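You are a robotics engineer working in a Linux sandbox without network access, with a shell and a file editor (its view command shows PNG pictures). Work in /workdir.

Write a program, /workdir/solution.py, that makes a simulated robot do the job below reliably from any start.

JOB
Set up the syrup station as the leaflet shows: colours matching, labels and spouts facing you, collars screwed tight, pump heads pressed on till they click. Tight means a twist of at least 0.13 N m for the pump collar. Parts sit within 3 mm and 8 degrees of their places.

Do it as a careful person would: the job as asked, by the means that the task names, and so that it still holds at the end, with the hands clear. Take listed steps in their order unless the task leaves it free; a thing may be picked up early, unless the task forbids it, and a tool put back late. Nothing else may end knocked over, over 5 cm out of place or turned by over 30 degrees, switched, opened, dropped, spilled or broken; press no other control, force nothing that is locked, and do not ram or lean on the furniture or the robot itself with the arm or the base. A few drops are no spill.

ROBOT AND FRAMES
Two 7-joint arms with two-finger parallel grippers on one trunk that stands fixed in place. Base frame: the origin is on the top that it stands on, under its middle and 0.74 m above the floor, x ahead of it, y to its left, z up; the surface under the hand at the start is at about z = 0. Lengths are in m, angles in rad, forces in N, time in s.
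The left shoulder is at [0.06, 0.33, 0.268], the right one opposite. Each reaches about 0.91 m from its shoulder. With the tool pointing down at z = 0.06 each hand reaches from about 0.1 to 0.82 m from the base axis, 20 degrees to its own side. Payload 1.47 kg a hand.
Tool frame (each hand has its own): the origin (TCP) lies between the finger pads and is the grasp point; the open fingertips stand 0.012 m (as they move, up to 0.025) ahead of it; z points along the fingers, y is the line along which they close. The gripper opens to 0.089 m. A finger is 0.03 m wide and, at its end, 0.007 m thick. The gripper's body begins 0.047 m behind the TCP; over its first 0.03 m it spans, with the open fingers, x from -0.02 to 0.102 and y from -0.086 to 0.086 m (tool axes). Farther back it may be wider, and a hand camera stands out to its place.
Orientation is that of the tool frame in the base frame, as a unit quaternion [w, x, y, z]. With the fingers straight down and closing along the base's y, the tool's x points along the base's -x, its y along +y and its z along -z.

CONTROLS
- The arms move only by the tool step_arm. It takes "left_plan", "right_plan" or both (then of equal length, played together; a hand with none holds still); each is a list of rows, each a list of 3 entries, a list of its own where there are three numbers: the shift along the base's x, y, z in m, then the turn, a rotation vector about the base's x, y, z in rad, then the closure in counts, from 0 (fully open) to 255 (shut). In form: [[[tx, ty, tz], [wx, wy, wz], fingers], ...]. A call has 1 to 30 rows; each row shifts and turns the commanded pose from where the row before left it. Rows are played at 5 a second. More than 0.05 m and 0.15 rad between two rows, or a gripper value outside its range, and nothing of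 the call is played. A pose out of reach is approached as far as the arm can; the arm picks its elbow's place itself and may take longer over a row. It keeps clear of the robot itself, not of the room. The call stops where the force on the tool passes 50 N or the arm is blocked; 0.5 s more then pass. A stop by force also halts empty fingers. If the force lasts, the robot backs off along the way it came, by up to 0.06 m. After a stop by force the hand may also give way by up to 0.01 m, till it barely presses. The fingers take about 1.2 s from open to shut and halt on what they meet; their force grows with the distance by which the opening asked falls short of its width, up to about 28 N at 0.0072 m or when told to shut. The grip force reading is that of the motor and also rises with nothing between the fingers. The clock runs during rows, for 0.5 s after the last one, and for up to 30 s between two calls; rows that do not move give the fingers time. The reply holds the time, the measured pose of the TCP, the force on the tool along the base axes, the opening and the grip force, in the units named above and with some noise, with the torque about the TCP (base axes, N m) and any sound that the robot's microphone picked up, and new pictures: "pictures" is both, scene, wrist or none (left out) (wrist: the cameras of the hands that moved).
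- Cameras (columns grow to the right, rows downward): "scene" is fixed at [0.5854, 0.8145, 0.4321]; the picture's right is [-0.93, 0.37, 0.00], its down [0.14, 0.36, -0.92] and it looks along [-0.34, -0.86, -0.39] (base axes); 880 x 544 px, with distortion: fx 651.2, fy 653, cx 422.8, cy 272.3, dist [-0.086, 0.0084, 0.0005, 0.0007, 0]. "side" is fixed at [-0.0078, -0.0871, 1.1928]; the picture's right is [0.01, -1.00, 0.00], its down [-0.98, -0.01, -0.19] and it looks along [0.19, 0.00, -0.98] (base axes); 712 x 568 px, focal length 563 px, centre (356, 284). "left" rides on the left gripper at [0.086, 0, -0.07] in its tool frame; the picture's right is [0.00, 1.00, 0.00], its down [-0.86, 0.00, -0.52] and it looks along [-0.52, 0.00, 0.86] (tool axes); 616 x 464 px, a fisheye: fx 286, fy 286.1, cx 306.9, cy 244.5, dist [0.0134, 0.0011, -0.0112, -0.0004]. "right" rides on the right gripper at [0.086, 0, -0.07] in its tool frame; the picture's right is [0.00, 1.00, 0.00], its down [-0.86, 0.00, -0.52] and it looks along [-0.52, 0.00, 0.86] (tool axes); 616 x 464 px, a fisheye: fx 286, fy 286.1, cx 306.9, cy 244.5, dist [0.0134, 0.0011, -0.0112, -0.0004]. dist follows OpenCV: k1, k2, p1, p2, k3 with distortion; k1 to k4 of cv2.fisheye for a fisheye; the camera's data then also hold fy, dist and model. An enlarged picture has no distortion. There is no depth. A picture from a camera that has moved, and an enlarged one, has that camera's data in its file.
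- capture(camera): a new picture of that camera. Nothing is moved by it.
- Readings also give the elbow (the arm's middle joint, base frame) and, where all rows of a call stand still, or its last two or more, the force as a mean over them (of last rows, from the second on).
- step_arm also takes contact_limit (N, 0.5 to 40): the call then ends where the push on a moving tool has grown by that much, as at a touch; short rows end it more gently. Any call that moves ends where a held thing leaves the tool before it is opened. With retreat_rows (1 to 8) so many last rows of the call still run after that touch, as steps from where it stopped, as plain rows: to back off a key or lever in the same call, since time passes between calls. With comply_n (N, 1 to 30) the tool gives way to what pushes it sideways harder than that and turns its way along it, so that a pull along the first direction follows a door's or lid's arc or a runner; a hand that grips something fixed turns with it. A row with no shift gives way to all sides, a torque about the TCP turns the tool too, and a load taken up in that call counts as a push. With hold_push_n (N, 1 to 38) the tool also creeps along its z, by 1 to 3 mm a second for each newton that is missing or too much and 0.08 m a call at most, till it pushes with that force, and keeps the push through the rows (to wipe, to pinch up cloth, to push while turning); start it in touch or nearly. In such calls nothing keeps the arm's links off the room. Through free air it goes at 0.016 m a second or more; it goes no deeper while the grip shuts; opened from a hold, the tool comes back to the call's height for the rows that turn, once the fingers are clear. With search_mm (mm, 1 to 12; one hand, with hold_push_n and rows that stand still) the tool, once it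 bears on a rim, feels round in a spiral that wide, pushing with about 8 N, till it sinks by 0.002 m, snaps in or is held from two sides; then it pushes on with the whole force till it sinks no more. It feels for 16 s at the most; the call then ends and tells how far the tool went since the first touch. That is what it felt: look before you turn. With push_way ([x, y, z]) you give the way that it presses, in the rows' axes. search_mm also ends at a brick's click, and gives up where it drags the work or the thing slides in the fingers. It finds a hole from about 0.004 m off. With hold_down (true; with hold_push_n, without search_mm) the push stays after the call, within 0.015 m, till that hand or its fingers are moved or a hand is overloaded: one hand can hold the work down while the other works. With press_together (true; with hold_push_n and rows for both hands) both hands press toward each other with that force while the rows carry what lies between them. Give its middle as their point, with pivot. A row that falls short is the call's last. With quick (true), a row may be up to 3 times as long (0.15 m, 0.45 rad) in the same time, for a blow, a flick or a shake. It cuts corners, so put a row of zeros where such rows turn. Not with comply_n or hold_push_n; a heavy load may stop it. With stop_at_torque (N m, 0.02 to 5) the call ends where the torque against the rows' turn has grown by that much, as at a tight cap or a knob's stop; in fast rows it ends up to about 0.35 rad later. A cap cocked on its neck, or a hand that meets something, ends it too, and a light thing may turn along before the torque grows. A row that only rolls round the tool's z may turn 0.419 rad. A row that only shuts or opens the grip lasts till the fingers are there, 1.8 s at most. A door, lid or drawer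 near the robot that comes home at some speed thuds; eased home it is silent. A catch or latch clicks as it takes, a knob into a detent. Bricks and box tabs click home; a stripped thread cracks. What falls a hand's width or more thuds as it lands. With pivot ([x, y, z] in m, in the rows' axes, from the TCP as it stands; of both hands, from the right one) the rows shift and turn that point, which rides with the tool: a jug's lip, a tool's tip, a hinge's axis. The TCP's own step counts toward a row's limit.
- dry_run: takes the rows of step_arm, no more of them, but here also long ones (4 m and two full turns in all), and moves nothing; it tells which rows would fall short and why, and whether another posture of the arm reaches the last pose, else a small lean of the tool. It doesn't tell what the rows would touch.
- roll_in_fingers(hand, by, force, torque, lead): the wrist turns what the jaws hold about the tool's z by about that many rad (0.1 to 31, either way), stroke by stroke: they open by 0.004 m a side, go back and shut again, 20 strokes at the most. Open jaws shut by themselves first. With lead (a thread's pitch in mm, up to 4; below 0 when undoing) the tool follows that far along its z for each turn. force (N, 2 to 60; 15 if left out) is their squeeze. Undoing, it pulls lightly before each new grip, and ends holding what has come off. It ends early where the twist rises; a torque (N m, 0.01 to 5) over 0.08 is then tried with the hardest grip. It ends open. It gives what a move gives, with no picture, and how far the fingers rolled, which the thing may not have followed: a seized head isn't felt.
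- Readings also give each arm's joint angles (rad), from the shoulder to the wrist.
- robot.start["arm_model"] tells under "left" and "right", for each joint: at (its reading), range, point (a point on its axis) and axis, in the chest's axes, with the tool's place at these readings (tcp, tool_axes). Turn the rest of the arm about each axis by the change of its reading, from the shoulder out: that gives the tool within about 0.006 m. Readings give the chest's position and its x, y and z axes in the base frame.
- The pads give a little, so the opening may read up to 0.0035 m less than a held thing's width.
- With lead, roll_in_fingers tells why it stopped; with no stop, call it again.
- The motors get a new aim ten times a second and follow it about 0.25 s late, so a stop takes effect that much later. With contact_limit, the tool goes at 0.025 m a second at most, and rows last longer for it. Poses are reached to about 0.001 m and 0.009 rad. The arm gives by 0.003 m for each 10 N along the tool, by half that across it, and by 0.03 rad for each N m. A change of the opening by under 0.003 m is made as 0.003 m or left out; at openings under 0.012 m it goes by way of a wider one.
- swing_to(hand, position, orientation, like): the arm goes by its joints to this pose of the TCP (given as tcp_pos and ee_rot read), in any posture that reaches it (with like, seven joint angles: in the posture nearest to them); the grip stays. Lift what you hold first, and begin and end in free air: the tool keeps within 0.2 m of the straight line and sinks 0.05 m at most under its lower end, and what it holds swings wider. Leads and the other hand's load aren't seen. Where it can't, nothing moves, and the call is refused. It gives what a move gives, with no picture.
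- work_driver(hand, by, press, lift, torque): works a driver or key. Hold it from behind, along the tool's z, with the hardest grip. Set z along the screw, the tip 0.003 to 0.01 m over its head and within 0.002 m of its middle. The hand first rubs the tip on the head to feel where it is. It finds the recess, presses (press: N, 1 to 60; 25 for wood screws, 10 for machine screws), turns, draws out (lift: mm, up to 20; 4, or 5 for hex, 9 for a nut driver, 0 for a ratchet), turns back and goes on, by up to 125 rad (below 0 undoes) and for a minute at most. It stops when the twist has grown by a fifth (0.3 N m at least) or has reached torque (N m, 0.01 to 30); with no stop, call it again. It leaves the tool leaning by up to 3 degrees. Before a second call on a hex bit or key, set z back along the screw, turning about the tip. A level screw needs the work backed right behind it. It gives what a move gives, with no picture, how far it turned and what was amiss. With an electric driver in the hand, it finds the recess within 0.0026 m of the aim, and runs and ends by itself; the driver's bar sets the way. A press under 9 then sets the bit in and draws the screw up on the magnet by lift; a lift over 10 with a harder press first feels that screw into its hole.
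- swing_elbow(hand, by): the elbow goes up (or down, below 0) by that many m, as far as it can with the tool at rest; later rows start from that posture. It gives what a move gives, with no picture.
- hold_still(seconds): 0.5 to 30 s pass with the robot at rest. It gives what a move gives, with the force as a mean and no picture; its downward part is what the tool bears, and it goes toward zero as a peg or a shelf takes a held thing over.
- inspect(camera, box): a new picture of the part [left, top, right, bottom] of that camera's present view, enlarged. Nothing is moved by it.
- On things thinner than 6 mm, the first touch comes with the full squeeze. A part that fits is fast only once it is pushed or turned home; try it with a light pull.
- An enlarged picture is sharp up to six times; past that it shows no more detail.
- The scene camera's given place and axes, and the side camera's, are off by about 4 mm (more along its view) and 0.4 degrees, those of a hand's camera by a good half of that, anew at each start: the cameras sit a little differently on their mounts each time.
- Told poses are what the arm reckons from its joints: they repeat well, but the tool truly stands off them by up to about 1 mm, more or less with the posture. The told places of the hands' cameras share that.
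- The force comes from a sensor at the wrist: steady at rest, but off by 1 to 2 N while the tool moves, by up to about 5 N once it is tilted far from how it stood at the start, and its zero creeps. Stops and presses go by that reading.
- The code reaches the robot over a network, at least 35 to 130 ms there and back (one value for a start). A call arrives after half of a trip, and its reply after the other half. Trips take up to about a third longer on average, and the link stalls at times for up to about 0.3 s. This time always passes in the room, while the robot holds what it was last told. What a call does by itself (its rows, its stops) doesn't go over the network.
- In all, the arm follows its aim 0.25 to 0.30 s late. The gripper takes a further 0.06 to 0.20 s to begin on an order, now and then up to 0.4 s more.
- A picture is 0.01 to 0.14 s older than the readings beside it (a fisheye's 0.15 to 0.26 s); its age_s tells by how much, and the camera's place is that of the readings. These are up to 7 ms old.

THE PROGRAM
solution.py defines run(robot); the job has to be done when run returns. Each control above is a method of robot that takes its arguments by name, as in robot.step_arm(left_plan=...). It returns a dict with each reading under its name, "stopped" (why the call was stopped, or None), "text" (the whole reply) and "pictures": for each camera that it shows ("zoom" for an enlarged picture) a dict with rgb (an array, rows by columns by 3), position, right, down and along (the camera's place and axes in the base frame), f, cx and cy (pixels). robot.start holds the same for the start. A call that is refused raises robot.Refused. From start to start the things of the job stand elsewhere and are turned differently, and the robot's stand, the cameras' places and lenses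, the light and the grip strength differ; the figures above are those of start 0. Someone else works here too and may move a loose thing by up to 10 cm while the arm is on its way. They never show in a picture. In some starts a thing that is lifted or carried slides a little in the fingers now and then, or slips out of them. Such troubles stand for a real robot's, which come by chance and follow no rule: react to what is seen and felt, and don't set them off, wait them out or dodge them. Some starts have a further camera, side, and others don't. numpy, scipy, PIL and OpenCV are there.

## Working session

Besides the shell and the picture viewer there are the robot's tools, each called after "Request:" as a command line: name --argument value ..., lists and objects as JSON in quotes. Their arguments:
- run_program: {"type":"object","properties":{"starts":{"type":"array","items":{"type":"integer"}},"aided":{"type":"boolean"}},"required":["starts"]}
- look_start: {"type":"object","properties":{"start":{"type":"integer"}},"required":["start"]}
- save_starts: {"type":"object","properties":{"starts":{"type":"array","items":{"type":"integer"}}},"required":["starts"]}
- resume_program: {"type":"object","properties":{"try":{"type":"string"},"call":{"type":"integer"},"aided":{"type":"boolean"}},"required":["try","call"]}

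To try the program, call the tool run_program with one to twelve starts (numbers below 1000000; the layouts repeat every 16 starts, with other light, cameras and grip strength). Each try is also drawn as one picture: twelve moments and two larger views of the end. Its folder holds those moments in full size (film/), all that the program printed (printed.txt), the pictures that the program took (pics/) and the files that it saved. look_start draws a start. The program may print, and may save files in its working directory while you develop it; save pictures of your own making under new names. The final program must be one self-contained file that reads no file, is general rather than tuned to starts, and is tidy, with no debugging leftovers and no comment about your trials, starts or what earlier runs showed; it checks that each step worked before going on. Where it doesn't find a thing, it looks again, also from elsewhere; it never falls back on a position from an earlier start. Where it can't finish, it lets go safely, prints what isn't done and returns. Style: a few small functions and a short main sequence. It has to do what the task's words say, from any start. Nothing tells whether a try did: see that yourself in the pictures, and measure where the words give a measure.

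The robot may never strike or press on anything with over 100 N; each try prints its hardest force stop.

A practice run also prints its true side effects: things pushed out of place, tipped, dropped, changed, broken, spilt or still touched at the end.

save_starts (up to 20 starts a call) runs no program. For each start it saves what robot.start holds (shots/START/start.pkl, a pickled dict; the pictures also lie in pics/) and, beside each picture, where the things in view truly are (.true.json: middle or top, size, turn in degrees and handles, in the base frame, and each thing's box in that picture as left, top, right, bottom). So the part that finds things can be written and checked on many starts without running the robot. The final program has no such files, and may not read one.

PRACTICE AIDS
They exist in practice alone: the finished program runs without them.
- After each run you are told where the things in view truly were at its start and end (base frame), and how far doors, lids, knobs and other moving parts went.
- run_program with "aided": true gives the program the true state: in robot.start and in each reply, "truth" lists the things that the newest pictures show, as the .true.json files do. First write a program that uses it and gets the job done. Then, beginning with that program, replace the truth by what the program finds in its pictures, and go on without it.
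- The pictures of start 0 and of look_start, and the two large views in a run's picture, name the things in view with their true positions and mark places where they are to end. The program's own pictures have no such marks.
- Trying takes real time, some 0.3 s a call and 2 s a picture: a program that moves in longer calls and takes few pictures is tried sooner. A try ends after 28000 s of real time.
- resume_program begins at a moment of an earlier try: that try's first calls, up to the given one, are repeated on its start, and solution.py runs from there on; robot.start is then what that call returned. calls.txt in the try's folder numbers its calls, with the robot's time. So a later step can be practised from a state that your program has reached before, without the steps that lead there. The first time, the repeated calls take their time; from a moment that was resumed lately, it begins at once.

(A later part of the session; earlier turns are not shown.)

```bash
. /workdir/dev/env; cd /workdir; cat src/1_*.py src/2_*.py src/3_*.py
```

```text
"""Sets up the syrup station: pan, grate, bottles, pumps, collars and heads, in the leaflet's order.

Poses are 4 x 4 matrices in the base frame. A part's own frame has its origin under its middle and,
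once it is in its place, the rack's axes: x to the back, y to the left, z up.
"""
from collections import namedtuple
from contextlib import suppress
from functools import cache, cached_property
from itertools import islice, pairwise, product

import cv2
import numpy as np
from scipy.ndimage import gaussian_filter, maximum_filter
from scipy.sparse.csgraph import dijkstra
from scipy.spatial import ConvexHull
from scipy.spatial.transform import Rotation


class Failed(Exception):
    """A step did not work, but may be tried again."""


class Stuck(Exception):
    """The job can't be finished."""


# ---------------------------------------------------------------- geometry

FAR = 0.045  # a gap that needs no closer look


def pose(x=0.0, y=0.0, z=0.0, yaw=0.0, pitch=0.0, roll=0.0):
    T = np.eye(4)
    if yaw or pitch or roll:
        T[:3, :3] = Rotation.from_euler("ZYX", [yaw, pitch, roll]).as_matrix()
    T[:3, 3] = x, y, z
    return T


def nudge(step):
    """The pose that shifts by step[:3] and turns by the rotation vector step[3:]."""
    T = np.eye(4)
    T[:3, :3] = Rotation.from_rotvec(step[3:]).as_matrix()
    T[:3, 3] = step[:3]
    return T


def downward(x, y, z, yaw, pitch=0.0):
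    """A tool pose with the fingers down and the camera looking along yaw; pitch tips the fingers that way."""
    return pose(x, y, z, yaw, np.pi - pitch)


def raised(T, height):
    return pose(z=height) @ T


def heading(T):
    return np.arctan2(T[1, 0], T[0, 0])


def apply(T, points):
    return points @ np.swapaxes(T[..., :3, :3], -1, -2) + T[..., None, :3, 3]


inverse = np.linalg.inv
norm = np.linalg.norm


def misfit(A, B, distance, angle):
    """Whether two poses lie further apart than this."""
    return norm(A[:3, 3] - B[:3, 3]) > distance or Rotation.from_matrix(A[:3, :3].T @ B[:3, :3]).magnitude() > angle


class Solid:
    """A box between two corners (mm) with its upright edges rounded off. Its profile gives heights and insets there."""

    def __init__(self, low, high, radius=0, at=np.eye(4), profile=None):
        self.low, self.high, self.radius, self.at = np.array(low, float), np.array(high, float), radius, at
        self.profile = profile or [(low[2], 0), (high[2], 0)]
        self.half = (self.high - self.low) / 2000
        self.frame = at @ pose(*(self.low + self.high) / 2000)
        self.bounds = self.frame[:3, 3] + np.outer([-1, 1], np.abs(self.frame[:3, :3]) @ self.half)

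    def moved(self, T):
        return Solid(self.low, self.high, self.radius, T @ self.at, self.profile)

    def grown(self, margin):
        return Solid(self.low - margin, self.high + margin, self.radius, self.at)

    def local(self, points):
        return (points - self.frame[:3, 3]) @ self.frame[:3, :3]

    def distance(self, points):
        radius = self.radius / 1000
        x, y, z = np.moveaxis(np.abs(self.local(points)) - self.half + [radius, radius, 0], -1, 0)
        side = np.hypot(np.maximum(x, 0), np.maximum(y, 0)) + np.minimum(np.maximum(x, y), 0) - radius
        return np.hypot(np.maximum(side, 0), np.maximum(z, 0)) + np.minimum(np.maximum(side, z), 0)

    def hides(self, points, eye):
        """Which of the points lie in or behind it, seen from the eye."""
        start = self.local(eye)
        ray = self.local(points) - start + 1e-12
        a, b = (-self.half - start) / ray, (self.half - start) / ray
        enter, leave = np.minimum(a, b).max(-1), np.maximum(a, b).min(-1)
        return (enter < leave) & (enter < 1) & (leave > 0)

    def ring(self, height, inset=0):
        """Points round it at this height (mm), anticlockwise and this far in from its sides."""
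        radius = max(self.radius - inset, 0.01) / 1000
        angles = np.pi / 2 * (np.arange(4)[:, None] + np.linspace(0.02, 0.98, 12 if self.radius else 1)).ravel()
        ways = np.c_[np.cos(angles), np.sin(angles)]
        flat = np.sign(ways) * (self.half[:2] - inset / 1000 - radius) + radius * ways
        return apply(self.frame, np.c_[flat, np.full(len(flat), (height - self.low[2]) / 1000 - self.half[2])])

    def corners(self):
        return np.vstack([self.ring(*level) for level in self.profile])

    def skin(self, spacing=0.012):
        """Points spread over its surface."""
        axes = [np.linspace(-h, h, int(np.ceil(2 * h / spacing)) + 1) for h in self.half]
        grid = np.array(list(product(*axes)))
        grid = grid[np.isclose(np.abs(grid), self.half).any(1)]
        core = np.clip(grid[:, :2], self.radius / 1000 - self.half[:2], self.half[:2] - self.radius / 1000)
        bulge = grid[:, :2] - core
        grid[:, :2] = core + bulge * np.minimum(1, self.radius / 1000 / (norm(bulge, axis=1, keepdims=True) + 1e-12))
        return apply(self.frame, grid)


def block(x, y, bottom, top, radius=0, at=np.eye(4), profile=None):
    return Solid((-x, -y, bottom), (x, y, top), radius, at, profile)


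def cylinder(radius, bottom, top, at=np.eye(4), bevel=0):
    return block(radius, radius, bottom, top, radius, at, [(bottom, 0), (top - bevel, 0), (top, bevel)])


def gaps(clouds, solids, radii=0.0):
    """How far each cloud of points (or balls) keeps from each solid: a row for each cloud, FAR at most."""
    low, high = clouds.min(1) - np.max(radii) - FAR, clouds.max(1) + np.max(radii) + FAR
    bounds = np.array([solid.bounds for solid in solids])
    near = ((low[:, None] < bounds[:, 1]) & (high[:, None] > bounds[:, 0])).all(2)
    table = np.full(near.shape, FAR)
    for column in np.flatnonzero(near.any(0)):
        table[near[:, column], column] = (solids[column].distance(clouds[near[:, column]]) - radii).min(1)
    return np.minimum(table, FAR)


def gap(points, solids):
    """The distance from each point to the nearest solid."""
    return np.min([solid.distance(points) for solid in solids], 0)




# ---------------------------------------------------------------- arms

OPEN = 0.0888
SHOULDERS = {"left": np.array([0.06, 0.33]), "right": np.array([0.06, -0.33])}
MAST = [cylinder(48, 0, 90), Solid((-90, -28, 88), (78, 28, 115)), cylinder(20, 0, 900, pose(z=0.1, pitch=-0.25))]
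COLUMNS = [cylinder(*size, pose(*at)) for at in SHOULDERS.values() for size in ((64, 0, 9), (50, 0, 170), (62, 170, 330))]
PLUGS = [Solid((-95, -30, 0), (-40, 30, 60), 10, pose(*at)) for at in SHOULDERS.values()]
TRUNK = MAST + COLUMNS + PLUGS
BARRED = [cylinder(*size, pose(*at)) for at in SHOULDERS.values() for size in ((71, 0, 170), (77, 170, 330))]  # to the hands
# Balls that cover an arm: the joint that each lies by, two joint axes, how far it lies along these, and its radius (mm).
BALLS = np.array([(1, 1, 2, *ball) for ball in ((65, 0, 60), (70, 60, 55), (55, 120, 55), (0, 160, 60), (0, 230, 55))]
                 + [(3, 3, 4, *ball) for ball in ((0, 0, 80), (-65, 0, 55))]
                 + [(5, 3, 4, *ball) for ball in ((-65, -290, 55), (-45, -240, 55), (0, -230, 55), (0, -175, 50))]
                 + [(5, 5, 4, *ball) for ball in ((-35, -125, 45), (-75, -70, 40), (-70, 0, 48), (0, 0, 52))]
                 + [(6, 5, 6, *ball) for ball in ((0, -115, 52), (0, -60, 48), (0, -10, 44))])


def fingertip(width):
    """How far the fingertips stand ahead of the TCP at this opening."""
    return np.interp(width, [0, 0.028, 0.052, 0.07, OPEN], [0.025, 0.0245, 0.022, 0.018, 0.012])


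def hand_solids(width):
    """The gripper in the tool frame: four finger pieces, then linkage, body and camera."""
    w, tip = width * 500, fingertip(width) * 1000
    fingers = [Solid((-15, min(s * w, s * (w + thick)), tip - back), (15, max(s * w, s * (w + thick)), tip - front))
               for s in (-1, 1) for thick, back, front in ((7, 12.5, 0), (12.5, 52, 12.5))]
    links = [Solid((-12, min(s * w, s * (w + 28)), tip - 68), (12, max(s * w, s * (w + 28)), tip - 52)) for s in (-1, 1)]
    return fingers + links + [Solid((-8, -55 - 0.7 * w, tip - 100), (8, 55 + 0.7 * w, tip - 68)),
                              Solid((-29, -52, -150), (29, 52, -47), 15), Solid((-60, -20, -135), (-29, 20, -88)),
                              Solid((29, -6, -140), (72, 6, -100)), Solid((72, -17, -107), (110, 17, -58))]


@cache
def hand_skin(width):
    return np.vstack([solid.skin(0.006 if index < 4 else 0.015) for index, solid in enumerate(hand_solids(width))])


class Arm:
    """One arm: its kinematics and its moves."""

    def __init__(self, robot, side):
        self.robot, self.side = robot, side
        model = {key: np.array(value) for key, value in robot.start["arm_model"][side].items()}
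        self.zero, self.limits, self.axes = model["at"], model["range"], model["axis"]
        self.points = model["point"] + robot.start["chest position"]
        self.home = np.eye(4)
        self.home[:3] = np.c_[model["tool_axes"].T, model["tcp"] + robot.start["chest position"]]
        self.twists = np.zeros((7, 4, 4))
        self.twists[:, :3, :3] = np.cross(np.eye(3), self.axes[:, None])
        self.twists[:, :3, 3] = np.cross(self.points, self.axes)
        self.closure, self.way_out = 0, None
        self.load, self.rest, self.patience = None, None, 0  # what it holds, how that lay, and the setbacks it may have
        self.grasp = self.first_grasp = None  # the pose of the load in the tool frame: now, and when it was taken
        self.read(robot.start)
        self.aim = self.tool
        self.lens = robot.start["pictures"][side]
        self.mount = inverse(self.tool) @ camera_pose(self.lens)
        self.mount_error = np.eye(4)

    def forward(self, joints):
        """Tool poses, joint places and joint axes for rows of joint angles."""
        T, places, axes = np.tile(np.eye(4), (len(joints), 1, 1)), [], []
        for twist, point, axis, angle in zip(self.twists, self.points, self.axes, (joints - self.zero).T):
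            places.append(T[:, :3, :3] @ point + T[:, :3, 3])
            axes.append(T[:, :3, :3] @ axis)
            angle = angle[:, None, None]
            T = T @ (np.eye(4) + np.sin(angle) * twist + (1 - np.cos(angle)) * (twist @ twist))
        return T @ self.home, np.stack(places, 1), np.stack(axes, 1)

    def posture(self, tools, swivel):
        """Rough joint angles for these tool poses, with the elbow up and swung aside by the swivel."""
        joints = np.tile([0, 0, swivel, 1.9, 0, 1.2, 0], (len(tools), 1))
        x, y = (tools[:, :2, 3] - SHOULDERS[self.side]).T
        joints[:, 0] = np.arctan2(y, x) * np.sign(self.axes[0, 2]) - swivel
        turn = inverse(self.forward(joints)[0]) @ tools
        roll = np.arctan2(turn[:, 1, 0] - turn[:, 0, 1], turn[:, 0, 0] + turn[:, 1, 1])
        joints[:, 6] = roll * np.sign(self.axes[6] @ self.home[:3, 2])
        return joints

    def solve(self, tools, joints):
        """Joint angles for tool poses, near the given ones, and how far they keep from their ends (-1: out of reach)."""
        joints = joints.copy()
        for _ in range(20):
            T, places, axes = self.forward(joints)
            error = np.c_[tools[:, :3, 3] - T[:, :3, 3], 0.15 * np.cross(T[:, :3, :3], tools[:, :3, :3], axis=1).sum(2)]
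            J = np.concatenate([np.cross(axes, T[:, None, :3, 3] - places), 0.3 * axes], 2)
            J[:, 2] = 0
            step = (J @ np.linalg.solve(J.swapaxes(1, 2) @ J + 1e-4 * np.eye(6), error[..., None]))[..., 0]
            joints += step / np.maximum(1, np.abs(step).max(1, keepdims=True) / 0.4)
        joints[:, 6] = (joints[:, 6] + np.pi) % (2 * np.pi) - np.pi
        slack = np.minimum(joints - self.limits[:, 0], self.limits[:, 1] - joints)
        slack[:, 3] = np.minimum(slack[:, 3], joints[:, 3] - 0.55)  # the elbow is straight a little below this
        return joints, np.where(norm(error, axis=1) < 3e-4, slack.min(1), -1)

    def balls(self, joints):
        """The centres of the balls that cover the links, for rows of joint angles."""
        _, places, axes = self.forward(joints)
        joint, across, along = BALLS[:, :3].T
        shifts = BALLS[:, 3:4] * axes[:, across] + BALLS[:, 4:5] * axes[:, along]
        return places[:, joint] + np.sign(self.axes[0, 2]) * shifts / 1000

    def links(self, joints, margin=0):
        return [block(radius, radius, -radius, radius, radius, pose(*point))
                for point, radius in zip(self.balls(joints[None])[0], BALLS[:, 5] + margin)]

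    def body(self, joints, margin=0):
        tool = self.forward(joints[None])[0][0]
        return [solid.moved(tool).grown(margin / 2) for solid in hand_solids(self.width)] + self.links(joints, margin)

    def link_gaps(self, joints, obstacles):
        """How far the links keep from each obstacle, for rows of joint angles."""
        return gaps(self.balls(joints)[:, 4:], obstacles, BALLS[4:, 5] / 1000)

    def gaps(self, joints, skin, obstacles):
        """How far the links and these points on the tool keep from each obstacle, for rows of joint angles."""
        return np.minimum(gaps(apply(self.forward(joints)[0], skin), obstacles), self.link_gaps(joints, obstacles))

    def read(self, reply):
        self.tool = np.eye(4)
        self.tool[:3, :3] = Rotation.from_quat(np.roll(reply[f"{self.side}_ee_rot"], -1)).as_matrix()
        self.tool[:3, 3] = reply[f"{self.side}_tcp_pos"]
        self.joints = np.array(reply[f"{self.side}_joint angles"])
        self.width = reply[f"{self.side}_gripper_width"]
        self.force = np.array(reply[f"{self.side}_contact_force"])
        if self.load:
            self.load.pose = self.tool @ self.grasp
        return reply

    def rows_between(self, start, target, step):
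        shift = target[:3, 3] - start[:3, 3]
        spin = Rotation.from_matrix(target[:3, :3] @ start[:3, :3].T).as_rotvec()
        count = max(1, int(np.ceil(max(norm(shift), norm(spin) / 4) / step)))
        return [[(shift / count).tolist(), (spin / count).tolist(), self.closure]] * count

    def play(self, rows, **options):
        return self.read(self.robot.step_arm(**{f"{self.side}_plan": rows}, **options))

    def move(self, target, step=0.03, **options):
        """Goes straight to the pose, step metres a row. Tells whether it got there."""
        rows = self.rows_between(self.aim, target, step)
        for first in range(0, len(rows), 30):
            reply = self.play(rows[first:first + 30], **options)
            if reply["stopped"] or "out of reach" in reply["text"]:
                self.aim = self.tool
                return False
        self.aim = target
        return True

    def swing(self, joints):
        target = self.forward(joints[None])[0][0]
        reply = self.read(self.robot.swing_to(
            hand=self.side, position=target[:3, 3].tolist(), like=joints.tolist(),
            orientation=np.roll(Rotation.from_matrix(target[:3, :3]).as_quat(), 1).tolist()))
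        self.aim = self.tool if reply["stopped"] else target
        if reply["stopped"]:
            raise Failed(f"the {self.side} arm was stopped on its way: {reply['stopped']}")

    def jaws(self, width):
        self.closure = int(np.clip(round(255 * (1 - width / OPEN)), 0, 255))
        self.play([[[0, 0, 0], [0, 0, 0], self.closure]])

    def push(self, force, rows=1, **options):
        """Creeps down till the tool bears with this force."""
        reply = self.play([[[0, 0, 0], [0, 0, 0], self.closure]] * rows, hold_push_n=force, push_way=[0, 0, -1], **options)
        self.aim = self.tool
        return reply

    def settle(self):
        self.read(self.robot.hold_still(seconds=0.5))


# ---------------------------------------------------------------- the things of the job

COLOURS = ("red", "green", "yellow")
POCKETS = [pose(0.0353, y, 0.010) for y in (0.088, 0, -0.088)]
RECESS = pose(-0.044, 0, 0.010)
HOLDERS = [pose(0.0655, y, 0.100) for y in (0.075, 0, -0.075)]
SHAPES = {
    "rack": [block(78, 140, 0, 16), Solid((-8, -140, 0), (78, 140, 42))],
    "stand": [block(87.5, 110, 0, 10), Solid((47, -110, 10), (84, 110, 100))]
    + [cylinder(3, 10, 19, pose(-0.031, y)) for y in (-0.075, 0, 0.075)],
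    "leaflet": [block(1, 210, 8, 306, at=pose(-0.101, pitch=0.524)),
                Solid((-50, -210, 0), (97, 210, 85)), Solid((2, -210, 0), (70, 210, 175))],
    "pan": [block(26, 120, 0, 2)] + [block(1.4, 120, 0, 15.7, at=pose(x)) for x in (-0.0245, 0.0245)]
    + [block(26, 1.4, 0, 15.7, at=pose(y=y)) for y in (-0.1185, 0.1185)],
    "grate": [block(22, 116, 15, 20)] + [block(2, 116, 0, 20, at=pose(x)) for x in (-0.02, 0.02)],
    "bottle": [block(28, 28, 0, 103.5, 8, profile=[(0, 2), (2.5, 0), (86, 0), (92, 2), (103.5, 14.5)]), cylinder(13.3, 103.5, 122)],
    "pump": [cylinder(13.5, 0, 4), cylinder(9, 4, 18), cylinder(6.2, 18, 29), cylinder(4.5, 29, 39, bevel=1.3),
             cylinder(8.3, -39, 0), cylinder(3, -88, -39)],
    "collar": [cylinder(17.75, 0, 17, bevel=2.2)],
    "head": [cylinder(14, 14, 27, bevel=2), cylinder(7.5, 0, 14), cylinder(3.5, 12, 48, pose(z=0.0198, pitch=-np.pi / 2)),
             cylinder(3.5, 0, 12.5, pose(-0.048, 0, 0.0198, pitch=-2.39))],
}
OUTLINED = {"rack": 2, "stand": 2, "leaflet": 1, "pan": 0, "grate": 0, "bottle": 1, "pump": 6, "collar": 1, "head": 4}
HOLE = np.diag([1.0, -1, 1, 1])  # turns a rim inside out
UNDER = pose(roll=np.pi)  # puts a rim on the underside
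RIMS = {
    "rack": [block(29.1, 29.1, 0, 32, at=pocket) for pocket in POCKETS] + [block(27, 121.6, 0, 6, at=RECESS), SHAPES["rack"][1]],
    "pan": [block(25.8, 119.8, 0, 15.7, 3), block(25.8, 119.8, -1, 0, 3, UNDER)],
    "grate": [block(22, 116, 0, 20), block(22, 116, -1, 0, at=UNDER)]
    + [block(18, 4, 0, 20, at=pose(y=y) @ HOLE) for y in (-0.106, -0.092, 0.092, 0.106)],
    "bottle": [cylinder(13.5, 0, 122), cylinder(9.2, 0, 122)] * 2,  # the lip counts double: the glass has faint edges
    "pump": SHAPES["pump"][:4],
    "collar": [cylinder(9.7, 0, 17), cylinder(14.5, -1, 0, UNDER)],
    "head": [cylinder(12, 0, 27), cylinder(7.5, -1, 0, UNDER), cylinder(4.5, -1, 0, UNDER)],
}
ROUND, TRAYS = ("pump", "collar"), ("pan", "grate")
SYMMETRY = {"pan": 2, "grate": 2, "bottle": 4, "pump": 12, "collar": 12}
TONES = {"rack": "wood", "stand": "wood", "leaflet": "white", "pan": "cool", "grate": "cool", "pump": "white", "collar": "dark"}

# A hold: the part's width, the openings before and after, the fingertips' height on the part, the hand's turns,
# the places on it (ahead of and aside from its middle), and how far above its final place the part is let go.
Hold = namedtuple("Hold", "width opening release tips yaws places spare", defaults=(range(0, 360, 30), [(0, 0)], 0))
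ALONG = (-0.018, -0.045, -0.075, 0.03, 0.07)  # behind a tray's middle, the camera has its near end in view
HOLDS = {
    "pan": Hold(0.003, 0.024, 0.016, 0.0055, (90, 270), list(product(ALONG, (-0.0245, 0.0245))), 0.0035),
    "grate": Hold(0.044, 0.062, 0.048, 0.009, (90, 270), list(product(ALONG, [0])), 0.01),
    "bottle": Hold(0.056, 0.078, 0.064, 0.066, (0, 90, 180, 270)),
    "pump": Hold(0.018, 0.036, 0.028, 0.006),
    "collar": Hold(0.0355, 0.054, 0.045, 0.0035, range(0, 360, 15), spare=0.006),
    "head": Hold(0.028, 0.046, 0.038, 0.014, (0, 180, 20, 160, 200, 340), spare=0.0095),
}
# A way to rest: the part's pose over a point on the table, and the hold from above. Apart from the upright one,
# these holds leave room for the other hand to take the part over.
Rest = namedtuple("Rest", "pose hold")
OFF_MIDDLE = (90, 270), [(ahead, 0) for ahead in (-0.025, 0.025, -0.06, 0.06)]
TUMBLED = {
    "pan": [Rest(pose(z=0.0157) @ UNDER, Hold(0.052, 0.07, 0.066, 0.0035, *OFF_MIDDLE))],
    "grate": [Rest(pose(z=0.02) @ UNDER, Hold(0.044, 0.062, 0.058, 0.005, *OFF_MIDDLE)),
              Rest(pose(-0.01, 0, 0.022, pitch=np.pi / 2), Hold(0.02, 0.04, 0.036, 0.028, *OFF_MIDDLE))],
    "bottle": [Rest(pose(-0.046, 0, 0.028, pitch=np.pi / 2), Hold(0.056, 0.078, 0.07, 0.018, (0, 180)))],
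    "pump": [Rest(pose(0.02, 0, 0.0135, pitch=1.45), Hold(0.0166, 0.036, 0.03, 0.0035, (0, 180)))],
    "collar": [Rest(pose(z=0.017) @ UNDER, Hold(0.0355, 0.054, 0.05, 0.005)),
               Rest(pose(-0.0085, 0, 0.01775, pitch=np.pi / 2), Hold(0.0355, 0.054, 0.05, 0.008, (0, 180)))],
    "head": [Rest(pose(z=0.027) @ UNDER, Hold(0.015, 0.034, 0.03, 0.0175))]
    + [Rest(pose(0.004, 0, 0.014, pitch=np.pi / 2) @ pose(yaw=yaw), Hold(0.015, 0.034, 0.03, 0.005, (0, 180))) for yaw in (1.75, -1.75)],
}
RESTS = {kind: [Rest(np.eye(4), HOLDS.get(kind)), *TUMBLED.get(kind, ())] for kind in SHAPES}
FACES = [0, np.pi / 2, np.pi, -np.pi / 2]


class Thing:
    """A thing of the job. A part belongs at the pose seat in the frame of its base."""

    def __init__(self, kind, base=None, seat=None, colour=None):
        self.kind, self.base, self.seat, self.colour = kind, base, seat, colour
        self.tone = colour or TONES[kind]
        self.pose, self.found, self.placed, self.done, self.setbacks = None, False, False, False, 0
        self.share = 0  # how much of its outline was found when it was last measured
        self.upset = False  # whether it may have fallen over
        self.faces = {}  # while a bottle's label is not known: for the turn of each face, the evidence that it bears it

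    def __str__(self):
        return f"{self.colour} {self.kind}" if self.colour else self.kind

    def solids(self):
        return [] if self.pose is None else [solid.moved(self.pose) for solid in SHAPES[self.kind]]

    def skin(self):
        return apply(self.pose, skin_of(self.kind))

    def goal(self):
        return self.base.pose @ self.seat

    def loose(self):
        """Its pose when it is in its place, but not yet made fast."""
        return raised(self.goal(), {"collar": 0.006, "head": 0.0045}.get(self.kind, 0))

    def bases(self):
        return [self.base, *self.base.bases()] if self.base else []

    def landmark(self):
        """The thing that is measured to tell where this one is: for a tray in its place, the rack."""
        return self.bases()[-1] if self.placed and self.kind in TRAYS else self

    def is_seat(self, T):
        """Whether the pose T lies at the part's place, however it is turned."""
        offset = T[:3, 3] - self.goal()[:3, 3] if self.base and self.base.found else np.ones(3)
        return norm(offset[:2]) < 0.0045 and abs(offset[2]) < 0.012 and upright(T)

    def sits(self):
        """Whether the part is in its place and turned as it should be."""
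        askew = min(abs(heading(inverse(self.goal() @ turn) @ self.pose)) for turn in turns(self.kind))
        return self.placed and (askew < 0.1 or self.kind in ROUND)


def upright(T):
    return T[2, 2] > 0.7


def rest_of(kind, T):
    return max(RESTS[kind], key=lambda rest: rest.pose[2, :3] @ T[2, :3])


@cache
def skin_of(kind):
    return np.vstack([solid.skin() for solid in SHAPES[kind]])


def turns(kind):
    """The turns about its upright axis that leave a part the same."""
    count = 1 if kind == "bottle" else SYMMETRY.get(kind, 1)
    return [pose(yaw=yaw) for yaw in np.arange(count) * 2 * np.pi / count]
```

```bash
. /workdir/dev/env; cd /workdir; cat src/4_*.py src/5_*.py
```

```text
# ---------------------------------------------------------------- pictures

def camera_pose(picture):
    T = np.eye(4)
    T[:3] = np.array([picture[key] for key in ("right", "down", "along", "position")]).T
    return T


class View:
    """A picture of a hand's camera, the camera's pose, and the solids that block its sight."""

    def __init__(self, picture, camera, blinds, mount=None):
        self.picture, self.camera, self.blinds, self.tones = picture, camera, blinds, {}
        self.mount = camera if mount is None else mount
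        self.eye = camera[:3, 3]
        self.size = np.array(picture["rgb"].shape[1::-1])

    def project(self, points):
        lens, local = self.picture, (points - self.eye) @ self.camera[:3, :3]
        if lens.get("model") == "fisheye":
            reach = np.hypot(local[..., :1], local[..., 1:2]) + 1e-9
            angle = np.arctan2(reach, local[..., 2:])
            flat = local[..., :2] / reach * angle * np.polyval([*lens["dist"][::-1], 1], np.minimum(angle, 1.2) ** 2)
        else:
            flat = local[..., :2] / np.maximum(local[..., 2:], 1e-3)
        return flat * [lens["f"], lens.get("fy", lens["f"])] + [lens["cx"], lens["cy"]]

    def shows(self, points, others=()):
        """Which points lie inside the picture with nothing known in front of them."""
        pixels, rays = self.project(points), (points - self.eye) / norm(points - self.eye, axis=-1, keepdims=True)
        seen = ((pixels > 3) & (pixels < self.size - 3)).all(-1) & (rays @ self.mount[:3, 2] > 0.52)
        for solid in [*self.blinds, *others]:
            centre = solid.frame[:3, 3] - self.eye
            near = seen & ((rays @ centre) ** 2 > centre @ centre - solid.half @ solid.half)
            if near.any():
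                seen[near] = ~solid.hides(points[near], self.eye)
        return seen

    @cached_property
    def rgb(self):
        return cv2.GaussianBlur(self.picture["rgb"].astype(np.float32), (0, 0), 0.8)

    def tone(self, name):
        if name not in self.tones:
            self.tones[name] = likeness(self.rgb, name)
        return self.tones[name]


def likeness(rgb, tone):
    """How much each pixel looks like this tone; 0.3 and more above the surroundings is a clear likeness."""
    red, green, blue = np.moveaxis(np.log(rgb + 8), 2, 0)
    warm, sallow = red - green - 0.18, green - blue - 0.19
    if tone == "cool":
        return 2 * np.clip(blue - red, -0.6, 0)
    hues = {"red": warm - sallow, "green": np.minimum(-warm, sallow - warm), "yellow": sallow - 2 * np.abs(warm)}
    coloured = np.clip(np.max(list(hues.values()), 0) - 0.15, 0, 0.3)
    if tone == "wood":
        return np.clip(2.5 * (warm + sallow), 0, 0.7) * (1 - coloured / 0.3)
    if tone == "dark":
        return -np.maximum(red, green) - 2 * coloured
    return 1.5 * blue - 0.5 * red if tone == "white" else np.clip(hues[tone] - 0.1, 0, 0.6)


def sample(image, pixels):
    return cv2.remap(image, (pixels - 0.5).astype(np.float32), None, cv2.INTER_LINEAR, borderMode=cv2.BORDER_REPLICATE)


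def spots(view, thing, rest, others):
    """Poses on the table at which the picture has the tone and shape of a thing that rests this way, the best first."""
    solids, skin = [solid.moved(rest) for solid in SHAPES[thing.kind]], apply(rest, skin_of(thing.kind))
    size, height = norm(skin[:, :2], axis=1).max(), skin[:, 2].max()
    cell = np.clip(size / 20, 0.003, 0.01)
    square = lambda half: np.stack(np.meshgrid(*[cell * np.arange(-int(half / cell), int(half / cell) + 1)] * 2, 0), -1)[:, :, 0]
    table, patch = square(0.5) + view.eye * [1, 1, 0], square(size + 5 * cell)
    layers = {}
    for level in (0.1 * height, 0.8 * height):
        points = table + [0, 0, level]
        seen = view.shows(points, others) & (norm(table - view.eye, axis=2) < 0.66 + size)
        layers[level] = np.float32(np.dstack([seen * sample(view.tone(thing.tone), view.project(points)), seen]))
    yaws, contrasts = np.arange(0, 2 * np.pi / (SYMMETRY.get(thing.kind, 1) if upright(rest) else 1) - 0.1, 0.2), []
    for yaw in yaws:
        gaps = {level: gap(apply(pose(z=level, yaw=-yaw), patch), solids) / cell for level in layers}
        means = []
        for low, high in ((-np.inf, 0.3), (1, 4)):
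            kernels = {level: np.float32((low < gaps[level]) & (gaps[level] < high)) for level in layers}
            sums = sum(cv2.filter2D(layers[level], -1, kernels[level], borderType=cv2.BORDER_CONSTANT) for level in layers)
            shown = sums[..., 1] / sum(kernel.sum() for kernel in kernels.values())
            means.append((sums[..., 0] / (sums[..., 1] + 1e-3), shown))
        (inside, shown), (around, shown_around) = means
        contrasts.append((inside - around) * (shown > 0.6) * (shown_around > 0.35) * np.sqrt(np.abs(shown)))
    best, turn = np.max(contrasts, 0), np.argmax(contrasts, 0)
    peaks = np.argwhere((best == maximum_filter(best, int(size / cell) + 5)) & (best > 0.05))
    return [pose(*table[i, j], yaws[turn[i, j]]) @ rest for i, j in sorted(peaks, key=lambda peak: -best[tuple(peak)])]


def trace(polygon, eye, spacing):
    """Points round a closed polygon, evenly spaced as seen from the eye, and its direction at each."""
    sides, rays = np.roll(polygon, -1, 0) - polygon, polygon - eye
    lengths = norm(np.cross(sides, rays), axis=1) / norm(rays, axis=1) + 1e-12
    stops = np.arange(spacing / 2, lengths.sum(), spacing)
    side = np.searchsorted(np.cumsum(lengths), stops)
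    ways = sides[side] / lengths[side, None]
    return polygon[side] + ways * (stops - np.cumsum(lengths)[side] + lengths[side])[:, None], ways


def outline(view, kind, T, others):
    """Points on the lines that a thing at pose T shows, their pixels and normals, and how much each counts without the tone."""
    solids = [solid.moved(T) for solid in SHAPES[kind]]
    spacing = max(norm(solids[0].half) / 30, 0.001)
    flatten = lambda points: (local := (points - view.eye) @ view.camera[:3, :3])[:, :2] / np.maximum(local[:, 2:], 0.01)
    clouds = [solid.corners() for solid in solids[:OUTLINED[kind]]]
    hulls = [ConvexHull(flatten(cloud), qhull_options="QJ") for cloud in clouds]
    lines = []
    for cloud, hull in zip(clouds, hulls):
        points, ways = trace(cloud[hull.vertices], view.eye, spacing)
        free = view.shows(points, solids[OUTLINED[kind]:] if kind == "bottle" else ())
        for other in hulls:
            free &= other is hull or (np.c_[flatten(points), free] @ other.equations.T).max(1) > -1e-4
        lines.append((points[free], ways[free], np.full(free.sum(), float(kind == "pump"))))
    for rim in RIMS.get(kind, ()):
        points, ways = trace(rim.moved(T).ring(*rim.profile[-1])[::-1], view.eye, spacing)
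        free = view.shows(points + 0.001 * (up := (T @ rim.at)[:3, 2]), solids) & ((view.eye - points) @ up > 0)
        lines.append((points[free], ways[free], np.full(free.sum(), np.inf if hulls else 0.4)))
    points, ways, credit = (np.concatenate(column) for column in zip(*lines))
    seen = view.shows(points, others)
    pixels = view.project(points[seen])
    normals = (view.project((points + 1e-4 * ways)[seen]) - pixels)[:, ::-1] * [1, -1]
    return apply(inverse(T), points[seen]), pixels, normals / (norm(normals, axis=1, keepdims=True) + 1e-12), credit[seen]


def edge_strength(view, tone, pixels, normals, credit, span):
    """How clear an edge, with the tone on its inner side, lies at each half pixel across the outline."""
    probes = pixels[:, None] + np.arange(-span - 3, span + 3.1, 0.5)[:, None] * normals[:, None]
    rgb, tone = sample(view.rgb, probes), sample(view.tone(tone), probes)
    change = norm(rgb[:, 8:-4] - rgb[:, 4:-8], axis=2) / (norm(rgb[:, 8:-4] + rgb[:, 4:-8], axis=2) / 2 + 20)
    return np.sqrt(change) * np.clip(credit[:, None] + (tone[:, :-12] - tone[:, 12:]) / 0.25, 0, 1)


def search(strength, slopes, scale):
    """The step that brings the most points onto edges, by rounds of ever closer random guesses."""
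    random, middle = np.random.default_rng(0), strength.shape[1] // 2
    steps = np.zeros((1, len(slopes)))
    for size in np.geomspace(1, 0.04, 6):
        steps = random.choice(steps, 1500) + scale * size * random.normal(size=(1500, len(slopes)))
        blurred = gaussian_filter(np.clip(strength - 0.15, 0, 0.25), (0, 1 + size * middle / 12))
        score = blurred[np.arange(len(blurred)), np.clip(middle + 2 * steps @ slopes, 0, 2 * middle).round().astype(int)].mean(1)
        steps = steps[np.argsort(0.004 * (steps ** 2).sum(1) - score / (score.max() + 1e-9))[:30]]
    return steps[0]


def nearest_edges(strength):
    """The offset (pixels) of the edge that each point most likely belongs to, and how clear that edge is."""
    offsets, rows = (np.arange(strength.shape[1]) - strength.shape[1] // 2) / 2, np.arange(len(strength))
    peaks = (strength >= maximum_filter(strength, (1, 5))) * strength
    best = (peaks * np.exp(-(offsets / offsets[-1]) ** 2))[:, 1:-1].argmax(1) + 1
    before, at, after = (strength[rows, best + k] for k in (-1, 0, 1))
    shift = np.clip((after - before) / (2 * at - before - after + 1e-6), -1, 1) / 4
    return offsets[best] + shift, np.clip((peaks[rows, best] - 0.15) / 0.15, 0, 1)


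def fit(views, thing, start, freedom, others=(), pivot=None, slop=np.zeros(6)):
    """Moves a thing from its start pose till its outline lies on the pictures' edges.

    freedom is the scatter of its pose along and about the pivot's axes, slop that of the camera on its mount.
    Gives the pose, the share of its outline in view that was found, and the correction of the mount.
    """
    pivot = pose(*start[:3, 3]) if pivot is None else pivot
    scatter, state = np.r_[freedom, slop], np.zeros(12)
    near = max(1.0, 0.0007 * views[0].picture["f"] / norm(start[:3, 3] - views[0].eye))

    def posed(state, view):
        shift = view.mount @ inverse(nudge((state * scatter)[6:])) @ inverse(view.mount)
        return shift @ pivot @ nudge((state * scatter)[:6]) @ inverse(pivot) @ start

    def across(view):
        points, pixels, normals, credit = outline(view, thing.kind, posed(state, view), others)
        moved = np.array([view.project(apply(posed(state + 1e-3 * unit, view), points)) for unit in np.eye(12)])
        return pixels, normals, credit, ((moved - pixels) * normals).sum(2) / 1e-3

    for scale, tolerance in ((1, 0), (0.25, 0), (0, 1.5 * near), (0, near), (0, 0.7 * near)):
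        lines = [across(view) for view in views]
        slopes = np.hstack([line[3] for line in lines])
        if slopes.shape[1] < 12:
            return start, 0.0, np.eye(4)
        span = np.ceil(3 * scale * norm(slopes, axis=0).max() + 2 * tolerance + 1)
        strength = np.vstack([edge_strength(view, thing.tone, *line[:3], span) for view, line in zip(views, lines) if len(line[0])])
        if scale:
            state += search(strength, slopes, scale)
            continue
        (offsets, clear), step = nearest_edges(strength), np.zeros(12)
        for _ in range(4):
            weights = clear / (1 + ((offsets - step @ slopes) / tolerance) ** 2) ** 2 / tolerance ** 2 / 4
            step = np.linalg.solve(slopes * weights @ slopes.T + np.eye(12), slopes * weights @ offsets - state)
        state += step
    share = np.mean(clear * (np.abs(offsets - step @ slopes) < near))
    return pivot @ nudge((state * scatter)[:6]) @ inverse(pivot) @ start, share, nudge((state * scatter)[6:])


# ---------------------------------------------------------------- the room and the ways through it

TABLE = block(2000, 2000, -200, 0)
WALLS = [Solid((430, -2000, 0), (900, 2000, 2000)), Solid((-1400, -2000, 0), (-900, 2000, 2000)),
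         Solid((-2000, 870, 0), (900, 1400, 2000)), Solid((-2000, -1400, 0), (900, -870, 2000))]
WORK_AREA = Solid((-370, -600, -1000), (330, 600, 1000))
VIEW_HEIGHT = 0.36
BERTH = 25  # the extra room (mm) that one arm gives to the links of the other


class Scene:
    """What is known of the room: the two arms and the things of the job."""

    def __init__(self, robot):
        self.robot = robot
        self.arms = [Arm(robot, side) for side in SHOULDERS]
        self.rack, self.stand, self.leaflet = Thing("rack"), Thing("stand"), Thing("leaflet")
        pan = Thing("pan", self.rack, RECESS)
        grate = Thing("grate", pan, pose(z=0.004))
        bottles = [Thing("bottle", self.rack, pocket, colour) for pocket, colour in zip(POCKETS, COLOURS)]
        self.pumps = [Thing("pump", bottle, pose(z=0.122)) for bottle in bottles]
        collars = [Thing("collar", pump, pose(z=-0.011)) for pump in self.pumps]
        heads = [Thing("head", pump, pose(z=0.0275), colour) for pump, colour in zip(self.pumps, COLOURS)]
        self.steps = [[pan], [grate], bottles, self.pumps, collars, heads]
        self.things = [self.rack, self.stand, self.leaflet, *bottles, grate, pan, *self.pumps, *heads, *collars]
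        self.active = min(self.arms, key=lambda arm: abs(arm.tool[1, 3]))
        self.tried, self.parked = [], {}

    def other(self, arm):
        return self.arms[arm is self.arms[0]]

    def holder(self, thing):
        return next((arm for arm in self.arms if arm.load is thing), None)

    def update(self, thing, T):
        """Notes where a thing is. What stands in it goes along."""
        shift = None if thing.pose is None else T @ inverse(thing.pose)
        thing.pose, thing.found = T, True
        for rider in self.things:
            if rider.base is thing and rider.placed:
                self.update(rider, shift @ rider.pose)
        if thing is self.rack and shift is None:
            self.parked = {self.other(arm): arm.body(berths(self, arm)[0], BERTH) for arm in self.arms}
        if thing is self.stand:
            for pump, holder in zip(self.pumps, HOLDERS):
                if shift is None or pump.found and upright(pump.pose) and not pump.placed and not self.holder(pump):
                    self.update(pump, T @ holder if shift is None else shift @ pump.pose)

    def doubt(self, thing):
        """Notes that a thing is not where it was thought to be. If it has its place in the rack, that may have moved."""
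        (self.rack if thing.placed else thing).found = False

    def solids(self, but=()):
        return [solid for thing in self.things if thing.found and thing not in but for solid in thing.solids()]

    def cover(self, *but):
        """The solids that may hide a thing."""
        return [solid for solid in self.solids(but) if solid.frame[2, 3] > 0.006]

    def fixtures(self):
        """The table, the robot's trunk, and the bounds that the arms keep within: narrow ones till the rack is found."""
        frames = [pose(0.2, y) for y in (-0.25, 0.25)] if self.rack.pose is None else [self.rack.pose]
        return [TABLE, *BARRED, *MAST, *PLUGS, *(wall.moved(frame) for frame in frames for wall in WALLS)]

    def partner(self, arm, margin=0):
        """The solids of the other arm as it stands."""
        return self.other(arm).body(self.other(arm).joints, margin)

    def free_height(self):
        """The height above which nothing on the table is in the way, apart from the leaflet."""
        tops = [thing.skin()[:, 2].max() for thing in self.things if thing.placed]
        return max([0.14, *tops]) + 0.025


def sag(load):
    """How far a load's end may hang down between the jaws."""
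    return 0.04 if load and load.kind in TRAYS else 0


def outer_skin(arm):
    """Points on the hand and on what it holds, in the tool frame."""
    held = [apply(arm.grasp, skin_of(arm.load.kind))] if arm.load else []
    return np.vstack([hand_skin(round(arm.width, 3))] + held)


def waypoints(arm, goal, count=500):
    """Postures to pass through on the way to the goal: raised, drawn in and rolled by chance, with the load upright."""
    random = np.random.default_rng(0)
    seeds = arm.joints + np.clip(random.uniform(-0.4, 1.4, (count, 1)), 0, 1) * (goal - arm.joints)
    seeds[::2, 6] = random.uniform(-2.6, 2.6, count // 2)
    tools = arm.forward(seeds)[0]
    if arm.load:
        lean = np.cross((tools @ arm.grasp)[:, :3, 2], (arm.forward(goal[None])[0][0] @ arm.grasp)[:3, 2])
        tools[:, :3, :3] = Rotation.from_rotvec(lean).as_matrix() @ tools[:, :3, :3]
    reach = tools[:, :2, 3] - SHOULDERS[arm.side]
    radius = 0.17 + 0.6 * random.random((count, 1)) ** 2
    tools[:, :2, 3] -= reach * np.maximum(0, 1 - radius / norm(reach, axis=1, keepdims=True))
    tools[:, 2, 3] = random.uniform(0.22, 0.64, count)
    joints, slack = arm.solve(tools, seeds)
    return joints[slack > 0.1]


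def subdivide(start, end, step):
    return np.linspace(start, end, int(np.abs((end - start) * [1, 1, 1, 1, 1, 1, 0.4]).max() / step) + 2)[1:]


def free_postures(scene, arm, goal):
    """A test of which rows of joint angles keep clear of everything and tip no bottle, as far as the ends of the way do."""
    level = scene.free_height() + sag(arm.load) - 0.025 if scene.leaflet.found else 0.27
    obstacles = [block(2000, 2000, 0, 1000 * level), *scene.fixtures(), *scene.solids([arm.load]), *scene.partner(arm, BERTH)]
    skin, ends = outer_skin(arm)[::3], np.array([arm.joints, goal])
    here, there = arm.gaps(ends, skin, obstacles)
    there[1:] = np.maximum(there[1:], 0.005)
    margins = np.minimum(np.minimum(here, there), 0.025) - 0.005
    lean = lambda joints: (arm.forward(joints)[0] @ arm.grasp)[:, 2, 2] if arm.load and arm.load.kind == "bottle" else np.ones(1)
    lowest = lean(ends).min() - 0.07
    return lambda joints: (arm.gaps(joints, skin, obstacles) > margins).all(1) & (lean(joints) > lowest)


def routes(arm, goal, free):
    """Lists of joint angles that lead to the goal by free stretches, the shortest first."""
    def passable(start, end):
        samples = subdivide(start, end, 0.04)
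        return all(free(part).all() for part in (samples[::-8], samples))

    if not free(goal[None]).all():
        return
    if passable(arm.joints, goal):
        yield [arm.joints, goal]
    stops = waypoints(arm, goal)
    stops = np.vstack([arm.joints, goal, stops[free(stops)]])
    lengths = norm((stops[:, None] - stops) * [3, 3, 1, 3, 1, 1, 1], axis=2) ** 1.3 + 4
    lengths[0, 1] = np.inf
    known = cache(lambda a, b: passable(stops[a], stops[b]))
    for _ in range(600):
        before, way = dijkstra(lengths, indices=0, return_predecessors=True)[1], [1]
        if before[1] < 0:
            return
        while way[0]:
            way.insert(0, before[way[0]])
        if not (blocked := [edge for edge in pairwise(way) if not known(*edge)]):
            yield stops[way]
        for a, b in blocked or pairwise(way):
            lengths[a, b] = lengths[b, a] = np.inf
            lengths[a] += 0.3
            lengths[:, b] += 0.3


def travel(scene, arm, goal):
    """Takes the arm through free air to these joint angles. Tells whether it found a way."""
    for refusals in range(3):
        way = next(islice(routes(arm, goal, free_postures(scene, arm, goal)), refusals, None), None)
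        if way is None:
            break
        with suppress(scene.robot.Refused):
            for joints in np.vstack([subdivide(start, end, 1.3) for start, end in pairwise(way)]):
                arm.swing(joints)
            return True
    return False


def berths(scene, arm):
    """Joint angles that hold the hand high and out of the way, the furthest turned aside first."""
    postures = np.array([[-angle, 0.2, 0, 0.75, 0, 2.2, roll] for angle in np.radians([165, 130, 90, 60, 30, 0, -30])
                         for roll in sorted((1.9, -1.9), key=lambda roll: abs(roll - arm.joints[6]))])
    return postures[arm.gaps(postures, hand_skin(OPEN)[::5], scene.fixtures()).min(1) > 0.025]


def park(scene, arm):
    if not any(norm(joints - arm.joints) < 0.3 or travel(scene, arm, joints) for joints in berths(scene, arm)):
        raise Failed(f"the {arm.side} arm can't make room")


def take_turn(scene, arm, joints):
    """Parks the other arm and takes this one to these joint angles. Tells whether it found a way."""
    park(scene, scene.other(arm))
    scene.active = arm
    return travel(scene, arm, joints)
```

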